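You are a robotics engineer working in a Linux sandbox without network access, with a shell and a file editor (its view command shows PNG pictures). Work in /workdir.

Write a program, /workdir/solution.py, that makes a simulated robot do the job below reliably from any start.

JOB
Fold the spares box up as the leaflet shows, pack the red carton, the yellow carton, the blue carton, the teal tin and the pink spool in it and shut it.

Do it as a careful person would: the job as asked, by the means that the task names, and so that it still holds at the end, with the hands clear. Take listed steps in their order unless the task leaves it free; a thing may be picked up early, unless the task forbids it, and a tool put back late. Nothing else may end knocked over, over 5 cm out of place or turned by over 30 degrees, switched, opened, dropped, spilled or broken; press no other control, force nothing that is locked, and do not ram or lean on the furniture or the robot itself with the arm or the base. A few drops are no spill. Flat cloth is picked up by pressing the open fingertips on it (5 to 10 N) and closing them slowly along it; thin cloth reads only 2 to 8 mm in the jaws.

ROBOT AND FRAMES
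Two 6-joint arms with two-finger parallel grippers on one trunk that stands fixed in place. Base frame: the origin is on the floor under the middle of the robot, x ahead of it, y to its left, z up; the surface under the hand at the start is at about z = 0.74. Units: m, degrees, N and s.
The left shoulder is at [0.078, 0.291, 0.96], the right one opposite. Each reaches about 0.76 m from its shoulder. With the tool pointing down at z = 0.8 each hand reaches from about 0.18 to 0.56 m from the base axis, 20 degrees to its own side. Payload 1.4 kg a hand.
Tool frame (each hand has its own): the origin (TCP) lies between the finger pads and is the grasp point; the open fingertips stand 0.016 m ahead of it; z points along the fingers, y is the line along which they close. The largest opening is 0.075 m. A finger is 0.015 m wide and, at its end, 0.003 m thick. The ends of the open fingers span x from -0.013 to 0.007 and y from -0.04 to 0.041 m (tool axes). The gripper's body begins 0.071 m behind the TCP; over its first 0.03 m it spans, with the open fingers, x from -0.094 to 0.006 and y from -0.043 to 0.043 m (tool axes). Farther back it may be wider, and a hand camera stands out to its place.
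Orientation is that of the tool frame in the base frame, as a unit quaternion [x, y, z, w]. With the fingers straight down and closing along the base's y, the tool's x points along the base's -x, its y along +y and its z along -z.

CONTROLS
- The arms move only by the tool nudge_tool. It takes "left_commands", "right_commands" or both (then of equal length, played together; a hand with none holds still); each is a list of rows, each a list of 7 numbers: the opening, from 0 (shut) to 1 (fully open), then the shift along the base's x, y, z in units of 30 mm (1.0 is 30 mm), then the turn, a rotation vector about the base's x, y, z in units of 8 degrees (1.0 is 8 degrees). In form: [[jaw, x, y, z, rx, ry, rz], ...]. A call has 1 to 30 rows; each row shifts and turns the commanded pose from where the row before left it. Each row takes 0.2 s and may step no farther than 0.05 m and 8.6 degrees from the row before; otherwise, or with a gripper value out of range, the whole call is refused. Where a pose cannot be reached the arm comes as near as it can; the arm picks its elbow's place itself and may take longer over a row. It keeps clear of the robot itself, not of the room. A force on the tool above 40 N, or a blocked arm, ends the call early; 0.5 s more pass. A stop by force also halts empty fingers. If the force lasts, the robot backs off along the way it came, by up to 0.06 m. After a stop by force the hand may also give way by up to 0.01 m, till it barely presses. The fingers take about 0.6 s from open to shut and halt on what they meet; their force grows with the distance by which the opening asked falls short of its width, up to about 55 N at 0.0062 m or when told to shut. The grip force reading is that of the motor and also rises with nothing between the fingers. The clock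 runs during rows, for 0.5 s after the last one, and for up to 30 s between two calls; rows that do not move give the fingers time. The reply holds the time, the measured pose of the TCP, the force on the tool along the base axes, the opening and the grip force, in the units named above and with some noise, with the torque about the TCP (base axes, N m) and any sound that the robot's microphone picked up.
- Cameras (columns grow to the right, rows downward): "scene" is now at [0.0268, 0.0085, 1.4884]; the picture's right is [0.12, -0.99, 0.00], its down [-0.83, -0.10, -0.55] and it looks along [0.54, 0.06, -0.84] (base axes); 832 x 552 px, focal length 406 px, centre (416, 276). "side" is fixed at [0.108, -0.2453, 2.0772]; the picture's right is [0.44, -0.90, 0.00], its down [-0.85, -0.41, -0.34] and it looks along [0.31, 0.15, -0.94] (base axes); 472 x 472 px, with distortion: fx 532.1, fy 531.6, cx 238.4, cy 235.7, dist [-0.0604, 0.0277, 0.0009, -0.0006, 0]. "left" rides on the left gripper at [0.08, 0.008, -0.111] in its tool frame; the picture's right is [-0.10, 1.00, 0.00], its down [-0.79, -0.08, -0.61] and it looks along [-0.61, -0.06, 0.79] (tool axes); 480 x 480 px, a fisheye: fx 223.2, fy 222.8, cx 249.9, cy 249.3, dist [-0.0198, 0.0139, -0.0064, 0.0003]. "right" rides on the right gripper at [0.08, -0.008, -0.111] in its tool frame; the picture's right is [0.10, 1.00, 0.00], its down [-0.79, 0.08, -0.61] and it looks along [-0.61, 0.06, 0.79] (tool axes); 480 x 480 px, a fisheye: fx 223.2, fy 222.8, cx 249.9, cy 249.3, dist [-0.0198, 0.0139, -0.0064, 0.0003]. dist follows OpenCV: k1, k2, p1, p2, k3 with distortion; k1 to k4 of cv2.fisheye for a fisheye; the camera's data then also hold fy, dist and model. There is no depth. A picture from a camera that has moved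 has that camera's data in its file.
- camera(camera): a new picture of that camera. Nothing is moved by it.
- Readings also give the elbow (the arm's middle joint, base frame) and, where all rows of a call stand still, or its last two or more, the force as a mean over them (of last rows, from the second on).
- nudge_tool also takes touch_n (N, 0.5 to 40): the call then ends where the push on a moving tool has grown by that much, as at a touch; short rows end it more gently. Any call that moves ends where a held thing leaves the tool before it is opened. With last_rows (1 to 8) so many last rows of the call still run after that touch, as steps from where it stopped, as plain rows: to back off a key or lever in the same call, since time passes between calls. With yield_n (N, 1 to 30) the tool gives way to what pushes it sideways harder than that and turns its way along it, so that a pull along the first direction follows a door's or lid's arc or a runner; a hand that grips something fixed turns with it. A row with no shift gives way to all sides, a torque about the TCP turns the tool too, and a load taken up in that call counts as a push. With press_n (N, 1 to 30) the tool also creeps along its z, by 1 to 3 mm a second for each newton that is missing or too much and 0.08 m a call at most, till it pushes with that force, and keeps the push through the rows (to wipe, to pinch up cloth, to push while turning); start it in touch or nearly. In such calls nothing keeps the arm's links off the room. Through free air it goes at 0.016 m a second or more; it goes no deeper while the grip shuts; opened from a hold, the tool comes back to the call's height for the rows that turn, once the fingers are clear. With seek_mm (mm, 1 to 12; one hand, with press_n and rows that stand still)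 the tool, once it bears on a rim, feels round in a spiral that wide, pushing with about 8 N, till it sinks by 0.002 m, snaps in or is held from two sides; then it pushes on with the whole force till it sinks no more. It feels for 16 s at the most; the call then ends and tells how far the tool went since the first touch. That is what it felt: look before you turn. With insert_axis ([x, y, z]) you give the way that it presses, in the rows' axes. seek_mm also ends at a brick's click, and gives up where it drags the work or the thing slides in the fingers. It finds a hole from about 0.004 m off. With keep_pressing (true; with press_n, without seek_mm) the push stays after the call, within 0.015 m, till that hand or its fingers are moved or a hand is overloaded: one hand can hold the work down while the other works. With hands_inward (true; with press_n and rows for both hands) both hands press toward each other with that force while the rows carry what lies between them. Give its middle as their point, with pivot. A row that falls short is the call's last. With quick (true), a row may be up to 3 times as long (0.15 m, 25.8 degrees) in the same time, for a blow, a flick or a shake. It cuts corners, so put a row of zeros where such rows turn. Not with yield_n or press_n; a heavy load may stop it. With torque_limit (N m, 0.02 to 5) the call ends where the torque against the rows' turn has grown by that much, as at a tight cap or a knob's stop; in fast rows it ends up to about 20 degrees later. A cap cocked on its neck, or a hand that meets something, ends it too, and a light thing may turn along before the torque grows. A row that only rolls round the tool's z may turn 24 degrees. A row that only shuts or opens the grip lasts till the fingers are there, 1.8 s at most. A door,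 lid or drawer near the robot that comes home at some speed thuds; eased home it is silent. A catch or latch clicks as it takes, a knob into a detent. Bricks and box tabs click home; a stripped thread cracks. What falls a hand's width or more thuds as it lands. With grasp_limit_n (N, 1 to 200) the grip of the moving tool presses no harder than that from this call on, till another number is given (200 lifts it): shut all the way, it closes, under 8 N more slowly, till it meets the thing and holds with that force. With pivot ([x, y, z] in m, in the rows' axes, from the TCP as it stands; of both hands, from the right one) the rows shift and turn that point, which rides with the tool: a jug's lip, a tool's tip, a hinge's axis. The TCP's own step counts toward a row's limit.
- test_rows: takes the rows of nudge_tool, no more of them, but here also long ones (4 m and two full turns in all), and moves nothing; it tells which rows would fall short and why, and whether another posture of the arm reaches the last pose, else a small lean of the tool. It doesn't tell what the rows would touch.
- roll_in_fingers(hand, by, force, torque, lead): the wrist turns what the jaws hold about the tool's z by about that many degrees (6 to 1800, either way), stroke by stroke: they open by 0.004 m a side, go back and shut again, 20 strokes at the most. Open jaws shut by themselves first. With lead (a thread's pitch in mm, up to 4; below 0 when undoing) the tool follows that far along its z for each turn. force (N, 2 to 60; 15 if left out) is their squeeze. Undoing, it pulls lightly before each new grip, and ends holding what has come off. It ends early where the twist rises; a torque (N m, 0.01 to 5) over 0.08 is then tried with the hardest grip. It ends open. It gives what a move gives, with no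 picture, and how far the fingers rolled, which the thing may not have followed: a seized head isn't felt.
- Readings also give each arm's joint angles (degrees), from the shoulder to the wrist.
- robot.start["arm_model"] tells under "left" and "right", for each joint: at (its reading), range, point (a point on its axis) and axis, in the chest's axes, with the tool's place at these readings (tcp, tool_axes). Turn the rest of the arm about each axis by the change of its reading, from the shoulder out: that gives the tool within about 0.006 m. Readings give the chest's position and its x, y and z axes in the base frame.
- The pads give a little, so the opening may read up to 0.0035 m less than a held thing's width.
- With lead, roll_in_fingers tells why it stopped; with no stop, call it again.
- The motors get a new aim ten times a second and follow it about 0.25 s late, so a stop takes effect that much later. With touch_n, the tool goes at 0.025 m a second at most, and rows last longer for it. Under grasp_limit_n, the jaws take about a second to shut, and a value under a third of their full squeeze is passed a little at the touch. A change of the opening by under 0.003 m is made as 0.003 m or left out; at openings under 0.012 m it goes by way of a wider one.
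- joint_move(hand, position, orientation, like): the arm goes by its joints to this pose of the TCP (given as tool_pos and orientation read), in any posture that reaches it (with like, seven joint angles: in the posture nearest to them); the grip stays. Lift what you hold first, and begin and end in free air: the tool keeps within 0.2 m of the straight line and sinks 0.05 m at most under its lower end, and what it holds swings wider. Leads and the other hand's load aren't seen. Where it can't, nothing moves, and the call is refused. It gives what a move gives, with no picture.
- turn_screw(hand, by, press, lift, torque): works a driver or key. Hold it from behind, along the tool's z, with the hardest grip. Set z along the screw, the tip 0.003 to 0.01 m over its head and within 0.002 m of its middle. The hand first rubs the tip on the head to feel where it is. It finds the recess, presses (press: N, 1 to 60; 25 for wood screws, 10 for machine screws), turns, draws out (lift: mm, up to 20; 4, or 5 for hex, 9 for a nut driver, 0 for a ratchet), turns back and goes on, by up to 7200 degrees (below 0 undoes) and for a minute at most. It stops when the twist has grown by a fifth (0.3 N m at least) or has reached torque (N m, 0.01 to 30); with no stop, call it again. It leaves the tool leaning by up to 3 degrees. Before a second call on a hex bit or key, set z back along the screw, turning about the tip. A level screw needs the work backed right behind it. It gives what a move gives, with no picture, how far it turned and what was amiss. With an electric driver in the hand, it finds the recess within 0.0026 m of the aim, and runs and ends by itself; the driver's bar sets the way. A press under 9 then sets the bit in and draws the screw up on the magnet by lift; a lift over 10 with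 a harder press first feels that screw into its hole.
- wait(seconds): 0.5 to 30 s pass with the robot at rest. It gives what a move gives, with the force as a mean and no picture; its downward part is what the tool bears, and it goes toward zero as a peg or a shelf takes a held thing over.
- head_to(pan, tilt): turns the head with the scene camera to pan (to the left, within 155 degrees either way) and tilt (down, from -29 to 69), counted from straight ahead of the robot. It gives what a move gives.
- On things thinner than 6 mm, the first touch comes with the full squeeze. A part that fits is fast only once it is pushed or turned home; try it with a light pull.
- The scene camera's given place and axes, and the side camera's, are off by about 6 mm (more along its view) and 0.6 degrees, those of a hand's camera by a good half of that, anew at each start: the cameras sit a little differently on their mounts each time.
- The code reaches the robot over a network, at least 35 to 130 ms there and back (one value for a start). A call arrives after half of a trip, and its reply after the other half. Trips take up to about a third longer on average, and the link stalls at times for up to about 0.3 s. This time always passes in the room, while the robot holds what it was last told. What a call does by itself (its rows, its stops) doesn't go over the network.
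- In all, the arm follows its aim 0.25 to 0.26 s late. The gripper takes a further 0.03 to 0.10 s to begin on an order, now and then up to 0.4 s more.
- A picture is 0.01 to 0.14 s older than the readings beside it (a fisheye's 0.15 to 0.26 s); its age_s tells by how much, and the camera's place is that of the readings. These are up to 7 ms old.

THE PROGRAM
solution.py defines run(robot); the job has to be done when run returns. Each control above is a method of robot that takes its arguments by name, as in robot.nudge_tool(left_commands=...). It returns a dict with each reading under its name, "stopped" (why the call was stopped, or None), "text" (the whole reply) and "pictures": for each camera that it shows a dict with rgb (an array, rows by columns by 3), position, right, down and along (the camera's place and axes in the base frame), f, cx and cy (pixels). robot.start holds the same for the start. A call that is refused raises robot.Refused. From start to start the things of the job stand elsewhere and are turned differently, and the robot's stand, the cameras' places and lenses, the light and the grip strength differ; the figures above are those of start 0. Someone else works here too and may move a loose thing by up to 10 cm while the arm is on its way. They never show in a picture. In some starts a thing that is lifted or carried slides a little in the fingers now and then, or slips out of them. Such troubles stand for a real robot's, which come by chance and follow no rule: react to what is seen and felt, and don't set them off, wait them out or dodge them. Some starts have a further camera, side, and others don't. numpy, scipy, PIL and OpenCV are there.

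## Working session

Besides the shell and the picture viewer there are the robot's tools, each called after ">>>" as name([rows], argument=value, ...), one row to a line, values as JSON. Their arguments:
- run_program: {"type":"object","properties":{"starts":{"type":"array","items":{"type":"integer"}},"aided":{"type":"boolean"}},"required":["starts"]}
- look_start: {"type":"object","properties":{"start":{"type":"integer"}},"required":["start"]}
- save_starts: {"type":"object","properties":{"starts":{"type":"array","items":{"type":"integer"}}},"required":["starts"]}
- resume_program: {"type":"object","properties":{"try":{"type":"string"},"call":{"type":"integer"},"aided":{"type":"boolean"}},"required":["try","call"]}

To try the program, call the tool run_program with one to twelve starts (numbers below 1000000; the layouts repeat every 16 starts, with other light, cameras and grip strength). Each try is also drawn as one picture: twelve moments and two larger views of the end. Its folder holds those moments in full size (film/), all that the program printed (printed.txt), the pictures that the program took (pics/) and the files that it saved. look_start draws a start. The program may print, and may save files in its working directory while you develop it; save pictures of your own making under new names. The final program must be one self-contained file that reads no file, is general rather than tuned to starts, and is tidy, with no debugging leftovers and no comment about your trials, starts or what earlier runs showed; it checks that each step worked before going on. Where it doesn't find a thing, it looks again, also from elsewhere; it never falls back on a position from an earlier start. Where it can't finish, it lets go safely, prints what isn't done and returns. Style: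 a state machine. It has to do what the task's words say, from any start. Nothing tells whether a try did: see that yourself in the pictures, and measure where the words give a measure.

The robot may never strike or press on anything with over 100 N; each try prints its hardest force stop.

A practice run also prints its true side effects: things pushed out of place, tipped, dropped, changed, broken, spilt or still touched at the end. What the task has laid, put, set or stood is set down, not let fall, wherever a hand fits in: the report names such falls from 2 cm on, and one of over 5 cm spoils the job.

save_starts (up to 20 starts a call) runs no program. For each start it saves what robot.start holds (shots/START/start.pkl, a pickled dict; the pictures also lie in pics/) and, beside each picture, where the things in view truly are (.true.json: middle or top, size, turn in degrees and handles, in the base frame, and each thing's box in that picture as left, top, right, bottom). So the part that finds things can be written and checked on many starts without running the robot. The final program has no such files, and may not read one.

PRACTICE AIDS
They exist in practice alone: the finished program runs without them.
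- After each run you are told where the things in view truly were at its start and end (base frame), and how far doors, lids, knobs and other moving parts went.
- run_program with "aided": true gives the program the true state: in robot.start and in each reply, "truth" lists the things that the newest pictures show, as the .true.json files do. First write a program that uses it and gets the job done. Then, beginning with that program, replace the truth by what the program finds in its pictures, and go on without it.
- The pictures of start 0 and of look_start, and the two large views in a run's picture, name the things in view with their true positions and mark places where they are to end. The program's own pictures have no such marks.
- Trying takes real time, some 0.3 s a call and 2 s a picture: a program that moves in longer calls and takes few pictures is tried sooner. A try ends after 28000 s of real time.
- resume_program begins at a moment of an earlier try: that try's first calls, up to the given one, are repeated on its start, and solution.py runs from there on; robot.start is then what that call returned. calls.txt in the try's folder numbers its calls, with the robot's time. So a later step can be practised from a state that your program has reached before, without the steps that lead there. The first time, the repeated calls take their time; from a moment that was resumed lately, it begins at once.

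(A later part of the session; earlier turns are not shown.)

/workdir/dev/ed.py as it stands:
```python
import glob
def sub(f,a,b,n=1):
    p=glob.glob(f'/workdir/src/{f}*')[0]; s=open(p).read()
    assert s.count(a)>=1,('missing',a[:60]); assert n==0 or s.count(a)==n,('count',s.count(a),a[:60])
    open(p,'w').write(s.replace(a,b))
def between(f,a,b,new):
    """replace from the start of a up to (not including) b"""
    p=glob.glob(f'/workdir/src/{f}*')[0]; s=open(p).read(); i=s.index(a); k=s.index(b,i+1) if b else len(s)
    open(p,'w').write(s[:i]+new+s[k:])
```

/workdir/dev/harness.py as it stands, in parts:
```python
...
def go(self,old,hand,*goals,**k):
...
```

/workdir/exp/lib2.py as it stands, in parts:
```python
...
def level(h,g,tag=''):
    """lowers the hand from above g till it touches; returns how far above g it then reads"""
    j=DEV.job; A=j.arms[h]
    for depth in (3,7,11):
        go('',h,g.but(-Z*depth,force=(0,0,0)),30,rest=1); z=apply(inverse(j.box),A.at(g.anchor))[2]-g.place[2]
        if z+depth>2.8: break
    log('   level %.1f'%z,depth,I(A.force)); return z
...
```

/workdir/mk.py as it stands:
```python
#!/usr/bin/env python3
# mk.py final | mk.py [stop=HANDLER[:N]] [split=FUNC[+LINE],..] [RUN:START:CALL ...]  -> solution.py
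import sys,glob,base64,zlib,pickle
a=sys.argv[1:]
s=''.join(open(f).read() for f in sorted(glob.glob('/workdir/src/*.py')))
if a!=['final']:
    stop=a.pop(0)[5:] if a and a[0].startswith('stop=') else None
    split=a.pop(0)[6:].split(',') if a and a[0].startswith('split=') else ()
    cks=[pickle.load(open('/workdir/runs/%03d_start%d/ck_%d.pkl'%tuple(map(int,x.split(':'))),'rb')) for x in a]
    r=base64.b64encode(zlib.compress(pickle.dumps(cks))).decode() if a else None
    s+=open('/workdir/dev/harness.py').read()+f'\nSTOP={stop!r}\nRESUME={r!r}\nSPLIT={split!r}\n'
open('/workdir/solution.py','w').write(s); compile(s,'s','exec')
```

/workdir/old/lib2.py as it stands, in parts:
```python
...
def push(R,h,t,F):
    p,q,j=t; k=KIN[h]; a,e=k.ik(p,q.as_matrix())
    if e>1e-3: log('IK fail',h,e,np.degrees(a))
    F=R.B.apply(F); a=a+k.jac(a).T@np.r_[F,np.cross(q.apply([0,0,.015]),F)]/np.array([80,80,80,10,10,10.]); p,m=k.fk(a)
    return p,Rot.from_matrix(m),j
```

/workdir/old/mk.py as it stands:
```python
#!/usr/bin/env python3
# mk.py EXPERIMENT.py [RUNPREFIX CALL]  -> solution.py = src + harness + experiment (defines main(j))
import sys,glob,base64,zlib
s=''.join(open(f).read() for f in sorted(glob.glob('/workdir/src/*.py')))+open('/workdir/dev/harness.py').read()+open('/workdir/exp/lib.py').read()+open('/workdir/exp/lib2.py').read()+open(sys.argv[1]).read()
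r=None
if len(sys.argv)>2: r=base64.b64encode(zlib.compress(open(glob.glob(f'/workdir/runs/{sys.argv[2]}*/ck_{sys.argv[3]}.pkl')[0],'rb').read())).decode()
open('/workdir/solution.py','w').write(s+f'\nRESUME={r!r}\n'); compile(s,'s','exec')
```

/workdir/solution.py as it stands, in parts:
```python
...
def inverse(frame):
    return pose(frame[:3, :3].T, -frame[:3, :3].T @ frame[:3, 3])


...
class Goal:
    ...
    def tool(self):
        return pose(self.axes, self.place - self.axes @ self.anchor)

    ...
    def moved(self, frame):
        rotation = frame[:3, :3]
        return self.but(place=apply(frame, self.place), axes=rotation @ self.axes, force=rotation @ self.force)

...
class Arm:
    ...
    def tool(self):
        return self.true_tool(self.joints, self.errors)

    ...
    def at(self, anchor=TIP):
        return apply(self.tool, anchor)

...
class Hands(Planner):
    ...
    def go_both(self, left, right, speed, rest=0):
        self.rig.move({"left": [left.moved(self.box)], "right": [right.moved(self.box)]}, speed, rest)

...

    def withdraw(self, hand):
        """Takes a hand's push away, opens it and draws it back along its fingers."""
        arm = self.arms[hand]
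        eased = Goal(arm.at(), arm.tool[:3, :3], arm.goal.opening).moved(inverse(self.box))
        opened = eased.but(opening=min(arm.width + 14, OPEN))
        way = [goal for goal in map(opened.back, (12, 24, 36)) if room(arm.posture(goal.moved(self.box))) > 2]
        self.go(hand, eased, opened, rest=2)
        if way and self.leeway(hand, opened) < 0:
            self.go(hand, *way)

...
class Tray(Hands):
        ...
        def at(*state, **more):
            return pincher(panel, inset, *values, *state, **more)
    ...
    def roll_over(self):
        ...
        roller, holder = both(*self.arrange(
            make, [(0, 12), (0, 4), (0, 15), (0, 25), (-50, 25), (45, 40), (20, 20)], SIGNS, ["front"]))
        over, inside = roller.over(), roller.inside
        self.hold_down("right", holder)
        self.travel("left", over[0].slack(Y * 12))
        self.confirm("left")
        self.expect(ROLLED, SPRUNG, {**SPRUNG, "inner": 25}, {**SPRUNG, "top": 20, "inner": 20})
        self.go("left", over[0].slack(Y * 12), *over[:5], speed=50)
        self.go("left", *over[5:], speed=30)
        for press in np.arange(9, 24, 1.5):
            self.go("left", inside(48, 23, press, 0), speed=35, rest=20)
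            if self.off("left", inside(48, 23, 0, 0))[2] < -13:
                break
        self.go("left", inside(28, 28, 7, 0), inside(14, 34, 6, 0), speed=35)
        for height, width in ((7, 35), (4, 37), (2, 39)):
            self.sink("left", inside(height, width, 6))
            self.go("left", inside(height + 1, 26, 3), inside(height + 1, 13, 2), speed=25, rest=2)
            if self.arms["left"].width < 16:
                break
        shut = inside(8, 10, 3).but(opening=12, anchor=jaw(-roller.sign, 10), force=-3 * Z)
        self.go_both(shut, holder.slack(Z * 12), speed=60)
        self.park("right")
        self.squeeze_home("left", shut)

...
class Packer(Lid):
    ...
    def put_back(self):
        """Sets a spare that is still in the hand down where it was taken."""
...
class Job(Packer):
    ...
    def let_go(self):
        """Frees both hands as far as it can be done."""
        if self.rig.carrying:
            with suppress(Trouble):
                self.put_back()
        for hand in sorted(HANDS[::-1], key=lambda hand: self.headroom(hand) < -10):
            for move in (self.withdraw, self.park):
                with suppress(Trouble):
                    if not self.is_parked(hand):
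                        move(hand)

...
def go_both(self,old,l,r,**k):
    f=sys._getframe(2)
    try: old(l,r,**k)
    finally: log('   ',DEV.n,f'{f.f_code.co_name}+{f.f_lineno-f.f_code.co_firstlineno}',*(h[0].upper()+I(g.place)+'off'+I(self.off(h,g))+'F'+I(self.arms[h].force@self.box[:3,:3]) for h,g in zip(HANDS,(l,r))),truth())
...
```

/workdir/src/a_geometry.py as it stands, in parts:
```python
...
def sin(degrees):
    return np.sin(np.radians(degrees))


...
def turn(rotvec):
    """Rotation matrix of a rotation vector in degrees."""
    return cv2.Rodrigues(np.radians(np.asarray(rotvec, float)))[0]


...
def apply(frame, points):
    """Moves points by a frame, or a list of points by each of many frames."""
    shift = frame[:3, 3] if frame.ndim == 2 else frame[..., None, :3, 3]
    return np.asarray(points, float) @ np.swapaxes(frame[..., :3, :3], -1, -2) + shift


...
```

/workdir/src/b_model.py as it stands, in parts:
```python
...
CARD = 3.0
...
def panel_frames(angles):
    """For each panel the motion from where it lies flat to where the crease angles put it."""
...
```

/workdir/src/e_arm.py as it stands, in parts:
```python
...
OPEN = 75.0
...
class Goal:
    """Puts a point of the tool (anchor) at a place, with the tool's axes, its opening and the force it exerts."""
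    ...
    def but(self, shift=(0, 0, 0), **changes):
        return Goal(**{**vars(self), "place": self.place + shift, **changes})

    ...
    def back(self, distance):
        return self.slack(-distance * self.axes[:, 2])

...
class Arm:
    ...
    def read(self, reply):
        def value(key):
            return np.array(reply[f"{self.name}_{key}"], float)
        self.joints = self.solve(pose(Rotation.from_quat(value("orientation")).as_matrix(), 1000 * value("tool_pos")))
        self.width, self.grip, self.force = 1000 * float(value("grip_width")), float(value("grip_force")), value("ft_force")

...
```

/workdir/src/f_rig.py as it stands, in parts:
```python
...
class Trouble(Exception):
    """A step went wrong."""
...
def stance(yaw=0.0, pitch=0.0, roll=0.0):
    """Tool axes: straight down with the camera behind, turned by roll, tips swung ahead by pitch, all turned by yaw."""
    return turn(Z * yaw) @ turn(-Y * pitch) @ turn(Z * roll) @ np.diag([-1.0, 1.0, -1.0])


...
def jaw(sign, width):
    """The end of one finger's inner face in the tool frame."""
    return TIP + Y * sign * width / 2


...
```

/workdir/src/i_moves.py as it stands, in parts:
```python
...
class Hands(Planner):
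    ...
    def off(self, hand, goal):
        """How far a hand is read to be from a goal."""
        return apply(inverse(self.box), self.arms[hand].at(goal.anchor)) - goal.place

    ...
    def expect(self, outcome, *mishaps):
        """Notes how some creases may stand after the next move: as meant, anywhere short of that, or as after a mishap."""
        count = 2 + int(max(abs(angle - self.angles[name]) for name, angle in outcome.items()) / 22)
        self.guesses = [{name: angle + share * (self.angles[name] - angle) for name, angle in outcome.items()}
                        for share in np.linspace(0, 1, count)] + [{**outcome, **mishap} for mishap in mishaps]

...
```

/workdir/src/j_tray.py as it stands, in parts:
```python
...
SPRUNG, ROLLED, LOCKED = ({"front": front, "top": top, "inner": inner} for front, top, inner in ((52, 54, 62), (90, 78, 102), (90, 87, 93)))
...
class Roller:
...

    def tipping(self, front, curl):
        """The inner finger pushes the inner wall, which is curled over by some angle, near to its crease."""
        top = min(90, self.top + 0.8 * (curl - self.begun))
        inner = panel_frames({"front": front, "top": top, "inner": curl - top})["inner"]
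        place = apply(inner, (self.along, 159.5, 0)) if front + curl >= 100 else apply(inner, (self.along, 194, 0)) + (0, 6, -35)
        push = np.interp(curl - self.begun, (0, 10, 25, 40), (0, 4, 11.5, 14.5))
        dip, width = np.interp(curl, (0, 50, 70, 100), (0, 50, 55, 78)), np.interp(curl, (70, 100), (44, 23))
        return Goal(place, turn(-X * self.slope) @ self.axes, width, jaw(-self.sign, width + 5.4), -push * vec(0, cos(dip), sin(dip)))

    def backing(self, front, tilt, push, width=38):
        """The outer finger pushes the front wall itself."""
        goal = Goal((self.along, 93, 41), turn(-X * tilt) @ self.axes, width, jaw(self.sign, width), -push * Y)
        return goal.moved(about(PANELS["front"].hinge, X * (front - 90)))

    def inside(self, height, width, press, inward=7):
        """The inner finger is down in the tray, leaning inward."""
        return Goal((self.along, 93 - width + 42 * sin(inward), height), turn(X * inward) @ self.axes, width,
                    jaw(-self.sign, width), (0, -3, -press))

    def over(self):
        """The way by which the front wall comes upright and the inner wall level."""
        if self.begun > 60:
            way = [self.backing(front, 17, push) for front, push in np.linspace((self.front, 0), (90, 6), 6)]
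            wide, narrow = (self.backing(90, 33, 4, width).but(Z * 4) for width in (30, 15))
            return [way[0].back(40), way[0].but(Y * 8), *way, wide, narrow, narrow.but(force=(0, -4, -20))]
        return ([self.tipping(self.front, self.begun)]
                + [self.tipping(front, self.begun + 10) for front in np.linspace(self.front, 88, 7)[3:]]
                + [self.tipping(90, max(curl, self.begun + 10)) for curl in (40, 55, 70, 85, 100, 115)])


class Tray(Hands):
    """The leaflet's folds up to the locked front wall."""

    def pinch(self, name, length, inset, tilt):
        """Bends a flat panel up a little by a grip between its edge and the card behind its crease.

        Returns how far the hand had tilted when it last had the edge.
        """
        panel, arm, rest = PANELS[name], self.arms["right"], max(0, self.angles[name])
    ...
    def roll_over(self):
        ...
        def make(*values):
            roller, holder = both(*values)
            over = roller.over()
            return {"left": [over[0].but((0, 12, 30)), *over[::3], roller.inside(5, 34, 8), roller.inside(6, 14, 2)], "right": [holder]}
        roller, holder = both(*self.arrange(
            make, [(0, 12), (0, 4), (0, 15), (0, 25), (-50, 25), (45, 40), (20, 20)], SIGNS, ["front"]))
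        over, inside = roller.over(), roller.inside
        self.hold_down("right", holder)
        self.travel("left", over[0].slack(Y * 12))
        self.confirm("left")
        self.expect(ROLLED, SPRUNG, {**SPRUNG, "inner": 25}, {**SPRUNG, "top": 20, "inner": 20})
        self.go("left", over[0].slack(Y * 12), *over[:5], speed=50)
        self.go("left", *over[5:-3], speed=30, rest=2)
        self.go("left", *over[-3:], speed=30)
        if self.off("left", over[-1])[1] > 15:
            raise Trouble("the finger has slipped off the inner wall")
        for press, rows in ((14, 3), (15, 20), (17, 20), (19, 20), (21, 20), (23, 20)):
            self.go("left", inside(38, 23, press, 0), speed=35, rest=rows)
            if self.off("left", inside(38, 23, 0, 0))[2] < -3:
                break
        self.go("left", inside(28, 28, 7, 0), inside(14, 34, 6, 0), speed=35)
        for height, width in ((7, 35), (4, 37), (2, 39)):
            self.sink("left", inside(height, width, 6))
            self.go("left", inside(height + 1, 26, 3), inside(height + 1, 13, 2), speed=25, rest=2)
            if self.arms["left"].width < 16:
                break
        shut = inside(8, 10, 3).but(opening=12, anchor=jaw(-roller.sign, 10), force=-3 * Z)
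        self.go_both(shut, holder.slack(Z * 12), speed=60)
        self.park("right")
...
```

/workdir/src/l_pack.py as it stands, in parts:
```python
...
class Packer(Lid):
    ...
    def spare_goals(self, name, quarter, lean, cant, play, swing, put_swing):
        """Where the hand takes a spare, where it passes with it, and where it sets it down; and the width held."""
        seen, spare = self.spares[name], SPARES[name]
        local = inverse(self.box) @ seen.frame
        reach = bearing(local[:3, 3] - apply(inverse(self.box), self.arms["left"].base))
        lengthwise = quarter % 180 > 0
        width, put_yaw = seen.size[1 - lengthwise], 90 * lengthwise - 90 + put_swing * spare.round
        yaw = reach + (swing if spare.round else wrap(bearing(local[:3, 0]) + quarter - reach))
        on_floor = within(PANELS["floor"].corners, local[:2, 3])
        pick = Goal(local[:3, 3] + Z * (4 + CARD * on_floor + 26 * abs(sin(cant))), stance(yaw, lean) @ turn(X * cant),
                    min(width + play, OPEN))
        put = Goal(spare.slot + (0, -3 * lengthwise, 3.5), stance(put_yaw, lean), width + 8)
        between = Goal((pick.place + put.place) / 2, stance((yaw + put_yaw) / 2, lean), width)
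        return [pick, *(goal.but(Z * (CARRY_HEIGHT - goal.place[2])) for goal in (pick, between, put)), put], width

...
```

```bash
cd /workdir && python3 - <<'E'
exec(open('dev/ed.py').read())
between('j_','    def tipping','    def backing','''    def tipping(self, front, curl):
        """The inner finger pushes the inner wall, which is curled over by some angle."""
        top = min(90, self.top + 0.6 * (curl - self.begun))
        inner = panel_frames({"front": front, "top": top, "inner": curl - top})["inner"]
        lever = np.interp(curl, (55, 100), (28, 18))
        place = apply(inner, (self.along, 147.5 + lever, 0)) if front + curl >= 90 else apply(inner, (self.along, 194, 0)) - 18.5 * Z
        force = inner[:3, 2] * np.interp(curl - self.begun, (0, 10, 25), (0, 4, 10))
        force[1] = min(force[1], -3 * (curl > self.begun))
        return Goal(place, turn(-X * self.slope) @ self.axes, 44, jaw(-self.sign, 49.4), force)

''')
between('j_','    def over(self)','class Tray','''    def over(self):
        """The way by which the front wall comes upright and the inner wall level."""
        if self.begun > 60:
            way = [self.backing(front, 17, push) for front, push in np.linspace((self.front, 0), (90, 6), 6)]
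            return [way[0].back(40), way[0].but(Y * 8), *way]
        return ([self.tipping(self.front, self.begun)]
                + [self.tipping(front, self.begun + 10) for front in np.linspace(self.front, 88, 7)[3:]]
                + [self.tipping(90, max(curl, self.begun + 10)) for curl in (40, 55, 70, 85)])

    def closer(self):
        """The way by which the closing jaws slide the inner finger along the inner wall to near its crease."""
        return [self.backing(90, tilt, 0, width).but(force=(0, -5, -press))
                for tilt, width, press in ((20, 34, 6), (28, 28, 5), (38, 23.5, 6), (34, 23.5, 14))]


''')
sub('j_','*over[::3], roller.inside(5, 34, 8), roller.inside(6, 14, 2)], "right": [holder]}','''*over[::3], roller.closer()[2], roller.inside(5, 34, 8), roller.inside(6, 14, 2)],
                    "right": [holder]}''')
between('j_','        self.go("left", *over[5:-3], speed=30, rest=2)','        self.go("left", inside(28, 28, 7, 0)','''        self.go("left", *over[5:], speed=30)
        self.go("left", *roller.closer(), speed=30)
        if self.off("left", inside(50, 23, 0, 0))[1] > 18:
            raise Trouble("the finger has slipped off the inner wall")
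        for press, rows in ((15, 3), (17, 15), (19, 20), (21, 20), (23, 20), (25, 20)):
            self.go("left", inside(45, 23, press, 0).but(3 * Y), speed=35, rest=rows)
            if self.off("left", inside(35, 23, 0, 0))[2] < 0:
                break
''')
E
sed -n '/^class Rig/,$p' src/f_rig.py; sed -n 1,60p src/e_arm.py | sed -n '/^class Goal/,$p'
```

```text
class Rig:
    """Moves the hands to true poses and takes pictures."""

    def __init__(self, robot):
        self.robot = robot
        self.arms = {hand: Arm(hand, robot.start) for hand in HANDS}
        self.head = 1000 * np.asarray(robot.start["pictures"]["scene"]["position"])
        self.clicks = self.shortfalls = 0
        self.carrying = False

    def call(self, control, **arguments):
        try:
            reply = getattr(self.robot, control)(**arguments)
        except self.robot.Refused as refusal:
            raise Trouble(f"refused: {refusal}") from None
        if "left_tool_pos" in reply:
            for arm in self.arms.values():
                arm.read(reply)
        self.clicks += sum(line.count("click") for line in reply.get("text", "").splitlines() if line.startswith("heard"))
        return reply

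    def picture(self, camera):
        picture = Picture(self.call("camera", camera=camera)["pictures"][camera])
        if camera in HANDS:
            arm = self.arms[camera]
            arm.joints = arm.solve(picture.pose @ inverse(arm.nominal_mount))
        return picture

    def face(self, place):
        """Turns the head toward a place."""
        sight = np.asarray(place) - self.head
        tilt = atan(-sight[2], np.hypot(*sight[:2]))
        self.call("head_to", pan=float(bearing(sight)), tilt=float(min(tilt, 68)))

    def move(self, paths, speed=120.0, rest=0, free=False, **options):
        """Takes each hand through its goals, at a speed in mm/s: in straight lines or, in free air, by its joints."""
        arms = {hand: self.arms[hand] for hand in paths}
        tracks = {hand: [(arm.aim - arm.lead, arm.goal)] for hand, arm in arms.items()}
        for ends in zip(*paths.values()):
            legs, count = {}, 1
            for (hand, arm), end in zip(arms.items(), ends):
                (aim, start), end_aim = tracks[hand][-1], arm.posture(end)
                if room(end_aim) < -3:
                    raise Trouble(f"the {hand} hand can't reach its place")
                way = max(np.linalg.norm(apply(arm.chain(end_aim)[0] - arm.chain(aim)[0], TIP)),
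                          abs(end.opening - start.opening) / 2, (np.abs(end_aim - aim) * (6, 6, 6, 3.5, 3.5, 3.5)).max(),
                          4.5 * np.linalg.norm(rotvec(end.axes @ start.axes.T)))
                legs[hand], count = (aim, start, end_aim, end), max(count, int(np.ceil(way / (0.2 * speed))))
            for hand, (aim, start, end_aim, end) in legs.items():
                for share in np.arange(1, count + 1) / count:
                    goal = start.toward(end, share)
                    tracks[hand].append((aim + (end_aim - aim) * share if free else arms[hand].posture(goal), goal))
        self.play({hand: self.ahead(arms[hand], track + track[-1:] * rest) for hand, track in tracks.items()}, options)
        for arm in arms.values() if free else ():
            drift = arm.joints + arm.lead - arm.aim
            arm.aim = arm.aim + drift - 0.7 * np.clip(drift, -0.6, 0.6)

    @staticmethod
    def ahead(arm, track):
        """A track with each joint's aim ahead by as much as friction holds it back."""
        result = [(arm.aim, arm.goal)]
        for (before, _), (joints, goal) in zip(track, track[1:]):
            arm.lead = np.clip(arm.lead + joints - before, -LAG, LAG)
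            result.append((np.clip(joints + arm.lead, *LIMITS), goal))
        return result

    def rows(self, hand, track):
        poses = self.arms[hand].chain(np.array([joints for joints, _ in track]))[0]
        return np.array([[np.clip(goal.opening / OPEN, 0, 1), *(b[:3, 3] - a[:3, 3]) / 30, *rotvec(b @ inverse(a)) / 8]
                         for a, b, (_, goal) in zip(poses, poses[1:], track[1:])])

    def play(self, tracks, options):
        """Sends tracks of joint aims as rows, and takes them up again after a harmless stop."""
        stops = 0
        while len(next(iter(tracks.values()))) > 1:
            rows = {hand: self.rows(hand, track[:31]) for hand, track in tracks.items()}
            steps = np.vstack(list(rows.values()))
            if np.linalg.norm(steps[:, 1:4], axis=1).max() > 1.6 or np.linalg.norm(steps[:, 4:], axis=1).max() > 1.06:
                tracks = {hand: track[:1] + [step for a, b in zip(track, track[1:]) for step in (((a[0] + b[0]) / 2, b[1]), b)]
                          for hand, track in tracks.items()}
                continue
            reply = self.call("nudge_tool", **{f"{hand}_commands": rows[hand].tolist() for hand in rows}, **options)
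            stop, done = reply["stopped"], len(steps) // len(rows)
            done = min(done, int(re.search(r"row (\d+)|$", stop or reply["text"].partition("out of reach")[2])[1] or done))
            resting = {hand: (arm.aim, arm.goal) for hand, arm in self.arms.items() if hand not in tracks}
            for hand, arm in self.arms.items():
                if hand in tracks:
                    arm.aim, arm.goal = tracks[hand][done]
                if stop or f"{hand} hand out of reach" in reply["text"] and np.linalg.norm(arm.goal.force) < 2:
                    arm.aim_here(arm.goal.opening)
            if "out of reach" in reply["text"]:
                self.shortfalls += 1
                raise Shortfall("a hand fell short of its way")
            if stop:
                stops += 1
                if stops > 3 or not self.is_harmless(stop, resting):
                    raise Trouble(stop)
                self.press_again(resting)
            tracks = {hand: [(self.arms[hand].aim, self.arms[hand].goal)] + track[done + (not stop):] for hand, track in tracks.items()}

    def is_harmless(self, stop, resting):
        """Whether a stop only tells that a card's edge has left the fingers, or of a jolt to a hand that holds the card down."""
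        if "left the tool" in stop:
            return not self.carrying
        return any(f"({hand} hand)" in stop and goal.force[2] < -10 for hand, (_, goal) in resting.items())

    def press_again(self, resting):
        """Gives a resting hand back the push that a stop has taken from it."""
        for hand, (aim, goal) in resting.items():
            if goal.force.any():
                self.play({hand: [(joints, goal) for joints in np.linspace(self.arms[hand].aim, aim, 9)]}, {})


class Goal:
    """Puts a point of the tool (anchor) at a place, with the tool's axes, its opening and the force it exerts."""

    def __init__(self, place, axes, opening=0.0, anchor=TIP, force=(0, 0, 0)):
        self.place, self.axes, self.opening = np.array(place, float), axes, float(opening)
        self.anchor, self.force = np.array(anchor, float), np.array(force, float)

    @property
    def tool(self):
        return pose(self.axes, self.place - self.axes @ self.anchor)

    def but(self, shift=(0, 0, 0), **changes):
        return Goal(**{**vars(self), "place": self.place + shift, **changes})

    def slack(self, shift=(0, 0, 0), **changes):
        return self.but(shift, force=(0, 0, 0), **changes)

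    def back(self, distance):
        return self.slack(-distance * self.axes[:, 2])

    def moved(self, frame):
        rotation = frame[:3, :3]
        return self.but(place=apply(frame, self.place), axes=rotation @ self.axes, force=rotation @ self.force)

    def toward(self, other, share):
        def mix(a, b):
            return a + (b - a) * share
        axes = turn(rotvec(other.axes @ self.axes.T) * share) @ self.axes
        return Goal(mix(self.place, other.place), axes, mix(self.opening, other.opening),
                    mix(self.anchor, other.anchor), mix(self.force, other.force))


class Arm:
    """One arm's kinematics, and the errors that lie between its readings and its true pose."""
    # joint offsets, turn and shift of the camera on its mount, turn and shift of the whole arm
```

```bash
cd /workdir && grep -n "^HANDS" src/*.py; python3 - <<'E'
exec(open('dev/ed.py').read())
sub('i_','''    def withdraw(self, hand):
        """Takes a hand's push away, opens it and draws it back along its fingers."""
        arm = self.arms[hand]
        eased = Goal(arm.at(), arm.tool[:3, :3], arm.goal.opening).moved(inverse(self.box))
''','''    def eased(self, hand):
        """The goal that keeps a hand where it is, without any push."""
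        arm = self.arms[hand]
        return Goal(arm.at(), arm.tool[:3, :3], arm.goal.opening).moved(inverse(self.box))

    def withdraw(self, hand):
        """Opens a hand and draws it back along its fingers."""
        arm, eased = self.arms[hand], self.eased(hand)
''')
sub('m_','''                self.put_back()
''','''                self.put_back()
        with suppress(Trouble):
            self.go_both(self.eased("left"), self.eased("right"), speed=60)
''')
E
./mk.py stop=inner_wall:2,lid:2 split=roll_over+23 82:14:366 81:3:340 89:30:394 89:25:328 89:36:333; grep -n -A24 "def roll_over" solution.py | tail -3
```

```text
src/f_rig.py:3:HANDS = ("left", "right")
1757-        self.go("left", *over[5:], speed=30)
1758-        self.go("left", *roller.closer(), speed=30)
1759-        if self.off("left", inside(50, 23, 0, 0))[1] > 18:
```

>>> resume_program(try="082_start14", call=366, aided=true)

```text
start 14: the program ran to its end; ended at 981 s after 37 calls; force stops 0; side effects: none; picture: runs/092_start14/film.png
truly, at the start (base frame, m): spares box middle [0.348, -0.234, 0.741], turned 179.0 degrees; red carton middle [0.229, 0.063, 0.751], turned -99.0 degrees; spares box inside top [0.348, -0.235, 0.743], turned 179.0 degrees; yellow carton middle [0.339, 0.069, 0.751], turned -97.0 degrees; blue carton middle [0.427, 0.086, 0.751], turned -105.0 degrees; teal tin middle [0.272, 0.161, 0.751], turned -117.0 degrees; pink spool middle [0.36, 0.175, 0.748], turned -87.0 degrees; spares box right front ear middle [0.225, -0.113, 0.741], turned to -0.0 degrees (shut 90.0, open 0.0); spares box inner wall middle [0.353, -0.062, 0.741], turned to 0.0 degrees (shut 90.0, open 0.0); spares box wall top middle [0.352, -0.09, 0.741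], turned to -0.0 degrees (shut 90.0, open 0.0); spares box front wall middle [0.351, -0.117, 0.741], turned to -0.0 degrees (shut 90.0, open 0.0); spares box right side middle [0.222, -0.23, 0.741], turned to 0.0 degrees (shut 90.0, open 0.0); spares box left front ear middle [0.477, -0.119, 0.741], turned to -0.0 degrees (shut 90.0, open 0.0); spares box right back ear middle [0.219, -0.346, 0.741], turned to 0.0 degrees (shut 90.0, open 0.0); spares box left side middle [0.474, -0.237, 0.741], turned to 0.0 degrees (shut 90.0, open 0.0); spares box back wall middle [0.345, -0.35, 0.741], turned to -0.0 degrees (shut 90.0, open 0.0)
truly, at the end (base frame, m): spares box middle [0.417, -0.189, 0.742], turned 178.0 degrees; red carton middle [0.229, 0.063, 0.751], turned -99.0 degrees; spares box inside top [0.417, -0.191, 0.743], turned 178.0 degrees; yellow carton middle [0.339, 0.069, 0.751], turned -97.0 degrees; blue carton middle [0.427, 0.086, 0.751], turned -105.0 degrees; teal tin middle [0.272, 0.161, 0.751], turned -117.0 degrees; pink spool middle [0.36, 0.175, 0.748], turned -87.0 degrees; spares box right lid wing middle [0.293, -0.415, 0.742], turned to 0.0 degrees (shut 90.0, open 0.0); spares box lid flap middle [0.405, -0.523, 0.742], turned to 0.0 degrees (shut 90.0, open 0.0); spares box lid middle [0.409, -0.416, 0.741], turned to 0.0 degrees (shut 90.0, open 0.0); spares box right back ear middle [0.339, -0.277, 0.766], turned to 85.4 degrees (shut 90.0, open 0.0); spares box back wall middle [0.413, -0.305, 0.742], turned to -0.0 degrees (shut 90.0, open 0.0); spares box left lid wing middle [0.525, -0.423, 0.742], turned to 0.0 degrees (shut 90.0, open 0.0); spares box left back ear middle [0.488, -0.282, 0.766], turned to 84.9 degrees (shut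 90.0, open 0.0); spares box right side middle [0.315, -0.186, 0.766], turned to 89.8 degrees (shut 90.0, open 0.0)
truly, parts that move: spares box right front ear turns from 90 (shut) to 0 (open) degrees: -0 at the start, -0 to 103.1 on the way, 89.6 at the end; spares box inner wall turns from 90 (shut) to 0 (open) degrees: 0 at the start, 0 to 107.6 on the way, 98.6 at the end; spares box wall top turns from 90 (shut) to 0 (open) degrees: -0 at the start, -0 to 97 on the way, 80.5 at the end; spares box front wall turns from 90 (shut) to 0 (open) degrees: -0 at the start, -0 to 91.3 on the way, 89.5 at the end; spares box right side turns from 90 (shut) to 0 (open) degrees: 0 at the start, 0 to 90 on the way, 89.8 at the end; spares box left front ear turns from 90 (shut) to 0 (open) degrees: -0 at the start, -0 to 98 on the way, 89.6 at the end; spares box right back ear turns from 90 (shut) to 0 (open) degrees: 0 at the start, 0 to 85.6 on the way, 85.4 at the end; spares box left side turns from 90 (shut) to 0 (open) degrees: 0 at the start, 0 to 89.8 on the way, 89.8 at the end
```

```bash
cd /workdir && grep -v plan runs/092_start14/log.txt | cut -c1-150 | sed -n 3,36p
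```

```text
= roll_over front 1.7/0 [1 -3 -3 17 -15 -59 57 35] at [402 -187 -1]  
    369 look 0 220 0.91 d[0 0 0] err[-6 0 0]  0s
    370 hold_down+3 R[-15 -59 11] off[0 0 0] F[0 0 1] w59.3 g0 BEn=86 BEf=85 Sn=86 IW=15 FW=37 FEf=80 Sf=83 FEn=83 box=[408 -187 0]
    371 hold_down+4 R[-15 -59 3] off[-4 -1 1] F[-1 -6 22] w59.3 g0 
    374 look 1 173 0.93 d[1 1 0] err[-5 1 -1]  0s
    375 roll_over+21 L[-3 84 84] off[0 -7 0] F[-3 4 0] w43.9 g0 Sn=85 IW=22 WT=6 FW=90 FEf=91 FEn=90
    376 roll_over+22 L[-3 66 59] off[0 -8 -5] F[-2 4 8] w44.2 g0 IW=45 WT=46 FW=91 FEf=98 FEn=103
     . L[-3 93 41] off[-1 -3 0] F[1 4 6] w33.8 Sn=84 WT=52 FEf=97 FEn=98 box=[408 -186 0]
     . L[-3 93 41] off[-1 -3 1] F[1 3 5] w29.9 IW=42 WT=50 FEf=96 FEn=97
     . L[-3 93 41] off[-1 -2 0] F[1 4 6] w24.2 IW=40 WT=49
    381 roll_over+23 L[-3 93 41] off[-4 -1 -4] F[0 3 13] w23.9 g5 IW=42 WT=56
! 382 ['stopped in row 5 (left hand): the held thing left the tool; the commanded pose is now the measured one']
    389 roll_over+27 L[-3 73 45] off[-15 -7 -37] F[1 0 8] w24.4 g8 Sn=90 IW=63 WT=96 FW=89 FEf=90 FEn=90 box=[411 -192 -1]
    390 roll_over+30 L[-3 59 14] off[-14 -4 -11] F[-3 3 5] w34.1 g1 IW=55 WT=94 FW=88
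    391 sink+4 L[-3 63 7] off[-3 -10 -3] F[0 3 8] w35.1 g5 IW=56 WT=93 FW=90
    392 roll_over+33 L[-3 85 8] off[-8 -9 -2] F[0 1 3] w14.3 g10 IW=108 WT=69 FEf=91 FEn=91
! 393 ['stopped in row 6 (left hand): the held thing left the tool; the commanded pose is now the measured one']
! 394 ['heard: click, click']
    394 roll_over+37 L[-3 88 8]off[-6 -5 -3]F[0 0 4] R[-15 -59 15]off[-2 0 -1]F[1 0 -2] BEn=85 IW=101 WT=80 FEf=90 FEn=90 box=[413 -191 -2]
    395 rise+5 R[-15 -59 51] off[-5 0 -2] F[0 0 -1] w59.3 g0 
    397 squeeze_home+2 L[-3 88 8] off[-5 -10 -4] F[-1 2 8] w9.1 g51 Sf=90 box=[416 -195 -2]
    398 squeeze_home+3 L[-3 88 8] off[-9 -10 -11] F[0 -1 19] w9.1 g52 IW=100 box=[417 -196 -2]
    399 squeeze_home+7 L[-3 88 8] off[-1 0 0] F[-2 3 1] w30.9 g0 IW=99 box=[417 -191 -2]
    400 rise+5 L[-3 88 74] off[0 4 -4] F[-3 3 0] w30.9 g0 box=[417 -189 -2]
# 403 look 2 262 0.97 d[10 -3 -2] err[-5 0 0] FW 90(90) WT 82(80) IW 106(99) 1s
@ 403 inner_wall t=981
# END 403 t=981 cpu 4 ROLL_OVER BEn=85 BEf=85 Sn=90 IW=99 WT=80 FW=90 FEf=90 Sf=90 FEn=90 box=[417 -189 -2]
```

```bash
cd /workdir && ./mk.py stop=inner_wall:2,lid:2 82:14:366 81:3:340 89:30:394 89:25:328 89:36:333
```

```text
(no output)
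```

>>> resume_program(try="081_start3", call=340, aided=true)

```text
start 3: the program ran to its end; ended at 897 s after 37 calls; force stops 0; side effects: none; picture: runs/093_start3/film.png
truly, at the start (base frame, m): spares box middle [0.398, -0.147, 0.741], turned 167.0 degrees; red carton middle [0.271, 0.109, 0.751], turned -90.0 degrees; spares box inside top [0.398, -0.149, 0.743], turned 167.0 degrees; yellow carton middle [0.364, 0.141, 0.751], turned -80.0 degrees; blue carton middle [0.513, 0.09, 0.751], turned -108.0 degrees; teal tin middle [0.359, 0.225, 0.751], turned -117.0 degrees; pink spool middle [0.44, 0.189, 0.748], turned -122.0 degrees; spares box right side middle [0.275, -0.118, 0.741], turned to 0.0 degrees (shut 90.0, open 0.0); spares box inner wall middle [0.438, 0.019, 0.741], turned to 0.0 degrees (shut 90.0, open 0.0); spares box right front ear middle [0.303, -0.004, 0.741], turned to -0.0 degrees (shut 90.0, open 0.0); spares box wall top middle [0.432, -0.007, 0.741], turned to -0.0 degrees (shut 90.0, open 0.0); spares box right back ear middle [0.249, -0.231, 0.741], turned to 0.0 degrees (shut 90.0, open 0.0); spares box front wall middle [0.425, -0.034, 0.741], turned to -0.0 degrees (shut 90.0, open 0.0); spares box back wall middle [0.371, -0.26, 0.741], turned to -0.0 degrees (shut 90.0, open 0.0); spares box right lid wing middle [0.231, -0.345, 0.741], turned to 0.0 degrees (shut 90.0, open 0.0); spares box left front ear middle [0.548, -0.062, 0.741], turned to -0.0 degrees (shut 90.0, open 0.0)
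truly, at the end (base frame, m): spares box middle [0.413, -0.189, 0.742], turned -177.0 degrees; red carton middle [0.271, 0.109, 0.751], turned -90.0 degrees; spares box inside top [0.413, -0.191, 0.743], turned -177.0 degrees; yellow carton middle [0.364, 0.141, 0.751], turned -80.0 degrees; blue carton middle [0.513, 0.09, 0.751], turned -108.0 degrees; teal tin middle [0.359, 0.225, 0.751], turned -117.0 degrees; pink spool middle [0.44, 0.189, 0.748], turned -122.0 degrees; spares box right lid wing middle [0.307, -0.425, 0.742], turned to 0.1 degrees (shut 90.0, open 0.0); spares box lid flap middle [0.428, -0.523, 0.742], turned to 0.0 degrees (shut 90.0, open 0.0); spares box lid middle [0.423, -0.416, 0.742], turned to -0.0 degrees (shut 90.0, open 0.0); spares box right back ear middle [0.343, -0.283, 0.766], turned to 85.3 degrees (shut 90.0, open 0.0); spares box back wall middle [0.418, -0.305, 0.742], turned to 0.0 degrees (shut 90.0, open 0.0); spares box left lid wing middle [0.539, -0.414, 0.742], turned to 0.0 degrees (shut 90.0, open 0.0); spares box right side middle [0.312, -0.194, 0.766], turned to 90.4 degrees (shut 90.0, open 0.0); spares box left back ear middle [0.491, -0.277, 0.766], turned to 84.6 degrees (shut 90.0, open 0.0)
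truly, parts that move: spares box right side turns from 90 (shut) to 0 (open) degrees: 0 at the start, 0 to 90.4 on the way, 90.4 at the end; spares box inner wall turns from 90 (shut) to 0 (open) degrees: 0 at the start, 0 to 110.9 on the way, 100.3 at the end; spares box right front ear turns from 90 (shut) to 0 (open) degrees: -0 at the start, -0 to 97.8 on the way, 89.6 at the end; spares box wall top turns from 90 (shut) to 0 (open) degrees: -0 at the start, -0 to 98.2 on the way, 78.7 at the end; spares box right back ear turns from 90 (shut) to 0 (open) degrees: 0 at the start, 0 to 85.6 on the way, 85.3 at the end; spares box front wall turns from 90 (shut) to 0 (open) degrees: -0 at the start, -0 to 90.9 on the way, 89.5 at the end; spares box back wall turns from 90 (shut) to 0 (open) degrees: -0 at the start, -0 to 0.1 on the way, 0 at the end; spares box right lid wing turns from 90 (shut) to 0 (open) degrees: 0 at the start, 0 to 0.1 on the way, 0.1 at the end
```

```bash
cd /workdir && grep -v plan runs/093_start3/log.txt | cut -c1-150 | sed -n 8,24p; ./sh1 89 12 pack 3 24 | cut -c1-170
```

```text
    349 roll_over+21 L[0 83 84] off[0 -7 1] F[0 3 1] w43.9 g0 WT=7 IW=23 FW=90 FEf=90 FEn=90 Sn=86 box=[403 -179 4]
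    350 roll_over+22 L[0 66 59] off[0 -8 -6] F[1 -1 7] w43.9 g0 WT=59 IW=39 FW=91 FEf=97 FEn=98 Sn=85
    353 roll_over+23 L[0 93 41] off[-2 2 -3] F[-1 8 12] w24.1 g4 WT=64 IW=34 FEf=96 FEn=96
! 354 ['stopped in row 8 (left hand): the held thing left the tool; the commanded pose is now the measured one']
! 357 ['stopped in row 20 (left hand): the held thing left the tool; the commanded pose is now the measured one']
    360 roll_over+27 L[0 73 45] off[-13 -5 -38] F[0 0 3] w23.4 g1 WT=82 IW=84 FW=89 FEf=90 FEn=90 Sn=90 box=[409 -186 4]
    361 roll_over+30 L[0 59 14] off[-15 -5 -10] F[-4 6 5] w33.8 g0 WT=81 IW=68 FW=87
    362 sink+4 L[0 63 7] off[-14 -9 -3] F[-3 4 6] w34.9 g4 WT=80 IW=69 FW=90
    363 roll_over+33 L[0 85 8] off[-13 -11 -1] F[-2 2 2] w14.0 g10 WT=69 IW=106 FEf=91 FEn=91
    364 roll_over+37 L[0 88 8]off[-9 -9 -2]F[-3 4 4] R[-24 -43 15]off[-5 1 -4]F[0 0 -1] IW=108 box=[411 -186 3]
    365 rise+5 R[-24 -43 39] off[-7 1 -5] F[1 0 -2] w60.1 g0 
    367 squeeze_home+2 L[0 88 8] off[-7 -10 -3] F[-1 1 10] w9.4 g35 BEn=85 IW=111 FEf=90 Sf=90 FEn=90 box=[413 -188 3]
    368 squeeze_home+3 L[0 88 8] off[-8 -9 -5] F[-3 3 21] w9.4 g35 WT=71 IW=109
    369 squeeze_home+6 L[0 88 4] off[-8 -9 -2] F[-2 2 23] w9.7 g21 WT=76 IW=104
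    370 squeeze_home+6 L[0 88 4] off[-9 -8 -3] F[0 1 23] w9.7 g16 WT=77 IW=103
    371 squeeze_home+6 L[0 88 4] off[-9 -8 -3] F[-1 -1 23] w9.7 g10 WT=78 IW=102
    372 squeeze_home+7 L[0 88 8] off[-6 0 -1] F[-1 1 1] w31.0 g0 WT=79 IW=100 box=[413 -186 2]
@ 637 pack t=1592
spare 188  red carton [1 33] 0.61 h22 err[-1 0 0]
spare 188  yellow carton [-56 33] 0.50 h22 err[2 1 -1]
spare 188  blue carton [239 160] 0.63 h22 err[-1 1 0]
spare 188  teal tin [47 256] 0.53 h22 err[0 0 0]
spare 188  pink spool [170 290] 0.63 h16 err[0 0 0]
= pack_spare blue carton 20.2/5 [180 36 -13 20 0 20] at [365 -154 -3] {'lthings': 5} 
641 look 80 224 0.96 d[0 0 0] err[4 3 0] 
642 pac11 L[239 160 46] off[1 0 -1] F[-1 0 0] w61.4 L=8
spare 191 hand blue carton [236 169] 0.64 h22 err[-4 11 0]
646 pac15 L[237 160 9] off[2 -1 2] F[4 -1 0] w61.4 
647 pac18 L[237 160 9] off[2 -1 0] F[0 0 0] w45.5 g9 
648 pac21 L[60 33 88] off[2 2 -3] F[4 -1 0] w45.5 g9 
651 pac26 L[59 31 9] off[2 0 7] F[-1 0 2] w45.2 g8 
# TROUBLE the blue carton doesn't go down into its place pack_spare
```

```bash
cd /workdir && python3 - <<'E'
exec(open('dev/ed.py').read())
sub('j_','inside(45, 23, press, 0).but(3 * Y)','inside(45, 27, press, 0).but(7 * Y)')
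sub('j_','''        self.expect(ROLLED, SPRUNG, {**SPRUNG, "inner": 25}, {**SPRUNG, "top": 20, "inner": 20})
''','''        self.expect(ROLLED, SPRUNG, *({**SPRUNG, "top": top, "inner": inner} for top, inner in ((54, 25), (25, 70), (20, 20), (1, 16))))
''')
sub('l_','''        pick = Goal(local[:3, 3] + Z * (4 + CARD * on_floor + 26 * abs(sin(cant))), stance(yaw, lean) @ turn(X * cant),
                    min(width + play, OPEN))
        put = Goal(spare.slot + (0, -3 * lengthwise, 3.5), stance(put_yaw, lean), width + 8)
''','''        height = 4 + 26 * abs(sin(cant))
        pick = Goal(local[:3, 3] + Z * (height + CARD * on_floor), stance(yaw, lean) @ turn(X * cant), min(width + play, OPEN))
        put = Goal(spare.slot + (0, -3 * lengthwise, height - 0.5), stance(put_yaw, lean), width + 8)
''')
E
./sh1 89 21 sides 2 16 | cut -c1-150;  ./sh1 89 21 sides 4 30 | cut -c1-150; grep -h "^= pinch far side" runs/089_*/log.txt runs/082_*/log.txt | cut -c1-100 > /tmp/p.txt; for d in runs/089_* runs/082_*; do awk '/^= pinch (far|near) side/{p=$0} /^# .* look/{if(p){print substr(p,9,70), $(NF-1); p=""}}' $d/log.txt; done | sort -t'[' -k3 -n | awk '{$2="";print}' | tr -d '[]' | awk '{printf "%s x%s l%s %s | ", substr($1,1,1),$7,$4,$NF} END{print ""}'
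```

```text
@ 103 sides t=213
= pinch far side 0.0/0 [-1 0 0] at [457 -274 -5]  
105 pin19 R[86 0 12] off[2 0 1] F[0 0 0] w70.2 
107 look 7 141 0.75 d[0 0 0] err[3 2 0] 
110 pin22 R[91 0 3] off[4 -2 -1] F[-3 -1 22] w56.7 box=[453 -275 -5]
111 pin23 R[91 0 3] off[5 -2 -2] F[0 -1 22] w50.4 
112 pin26 R[91 0 3] off[-3 -3 -8] F[5 -1 19] w43.5 
113 pin30 R[91 0 3] off[5 -3 -3] F[0 -1 14] w74.7 box=[450 -275 -5]
114 pin31 R[91 0 73] off[3 0 4] F[-7 0 0] w75.0 
# 117 look 8 210 0.77 d[-4 0 0] err[3 1 0] Sf 2(0)
@ 131 sides t=272
= pinch far side 0.0/0 [-1 0 0] at [449 -273 -5]  
133 pin19 R[86 0 15] off[-1 0 1] F[-1 0 1] w69.9 
135 look 11 184 0.92 d[2 0 0] err[5 1 0] 
137 pin22 R[91 0 3] off[3 -1 -4] F[-3 -1 22] w56.7 box=[443 -276 -5]
138 pin23 R[91 0 3] off[0 -2 -5] F[3 0 21] w55.2 g9 box=[443 -275 -5]
139 pin26 R[91 0 3] off[-7 -2 -7] F[5 -1 19] w53.1 g12 Sf=8 box=[442 -276 -5]
140 pin26 R[91 0 3] off[-8 -3 -8] F[7 0 18] w52.8 g10 Sf=16 box=[442 -275 -5]
141 pin26 R[91 0 3] off[-13 -3 -10] F[4 0 20] w44.7 Sn=90 Sf=5 box=[440 -276 -5]
142 pin30 R[91 0 3] off[-4 -3 -4] F[0 0 14] w74.7 box=[439 -275 -5]
143 pin31 R[91 0 73] off[-1 1 1] F[-2 0 1] w75.0 box=[438 -276 -5]
# 146 look 12 245 0.91 d[-9 -1 0] err[4 2 0] Sf 6(5)
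= sweep_side far side 6.5/0 [right 1 31 7 14 19 26 -88 43] at [442 -274 -5]  
149 look 13 249 0.93 d[-1 0 0] err[3 2 0] 
150 hol3 L[-31 62 11] off[0 1 0] F[3 -3 0] w59.4 
152 hol4 L[-31 62 3] off[-1 6 -5] F[-1 -1 23] w59.4 box=[439 -277 -5]
154 hea5 R[159 11 16] off[1 0 1] F[-1 0 -1] w45.0 
156 look 14 131 0.72 d[1 -1 0] err[3 2 0] 
157 hea7 R[159 11 7] off[2 -1 6] F[4 -1 1] w45.0 Sf=3
158 fee3 R[159 11 -3] off[3 -1 12] F[0 -1 4] w44.7 
159 hea14 R[150 11 10] off[-59 4 0] F[-1 0 1] w45.0 Sf=4
160 hea15 R[145 11 28] off[-60 9 3] F[0 0 -1] w45.0 
# TROUBLE the finger hasn't got under the card heave<sweep_side
f x334 l6 4(6) | f x335 l7 8(10) | f x343 l0 9(8) | f x349 l0 10(8) | n x366 l9 -41(-40) | f x384 l2 -29(-28) | f x391 l0 -26(-26) | f x394 l0 9(10) | f x394 l0 9(9) | n x394 l16 9(10) | n x395 l-15 8(8) | f x397 l0 4(5) | f x398 l0 8(10) | f x398 l0 9(10) | n x398 l6 10(11) | n x399 l5 9(10) | f x401 l0 -30(-23) | n x401 l-11 -41(-39) | f x413 l0 12(13) | f x417 l1 -30(-27) | n x417 l1 -42(-41) | f x418 l3 -38(-38) | f x421 l2 6(7) | n x421 l6 9(10) | f x422 l0 -24(-25) | f x424 l0 11(12) | f x426 l0 7(6) | f x432 l0 8(10) | f x437 l0 8(8) | f x440 l0 3(0) | f x441 l0 4(0) | f x441 l0 6(9) | n x441 l0 8(8) | n x441 l5 7(7) | f x442 l2 7(7) | f x449 l0 6(5) | n x449 l0 8(9) | n x452 l0 10(11) | n x452 l0 7(6) | n x452 l0 9(8) | f x453 l0 4(0) | n x453 l0 10(11) | n x455 l6 7(7) | f x456 l1 8(7) | f x457 l0 2(0) | f x459 l6 10(10) | f x459 l13 7(8) | f x460 l13 2(2) | f x461 l7 10(10) | f x462 l9 6(6) | f x466 l14 0(0) | n x466 l0 9(8) | n x483 l0 5(7) | n x493 l0 6(6) | n x493 l0 7(6) | n x494 l0 8(8) | n x501 l0 10(11) | n x502 l0 10(10) | n x518 l-3 10(10) | 
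```

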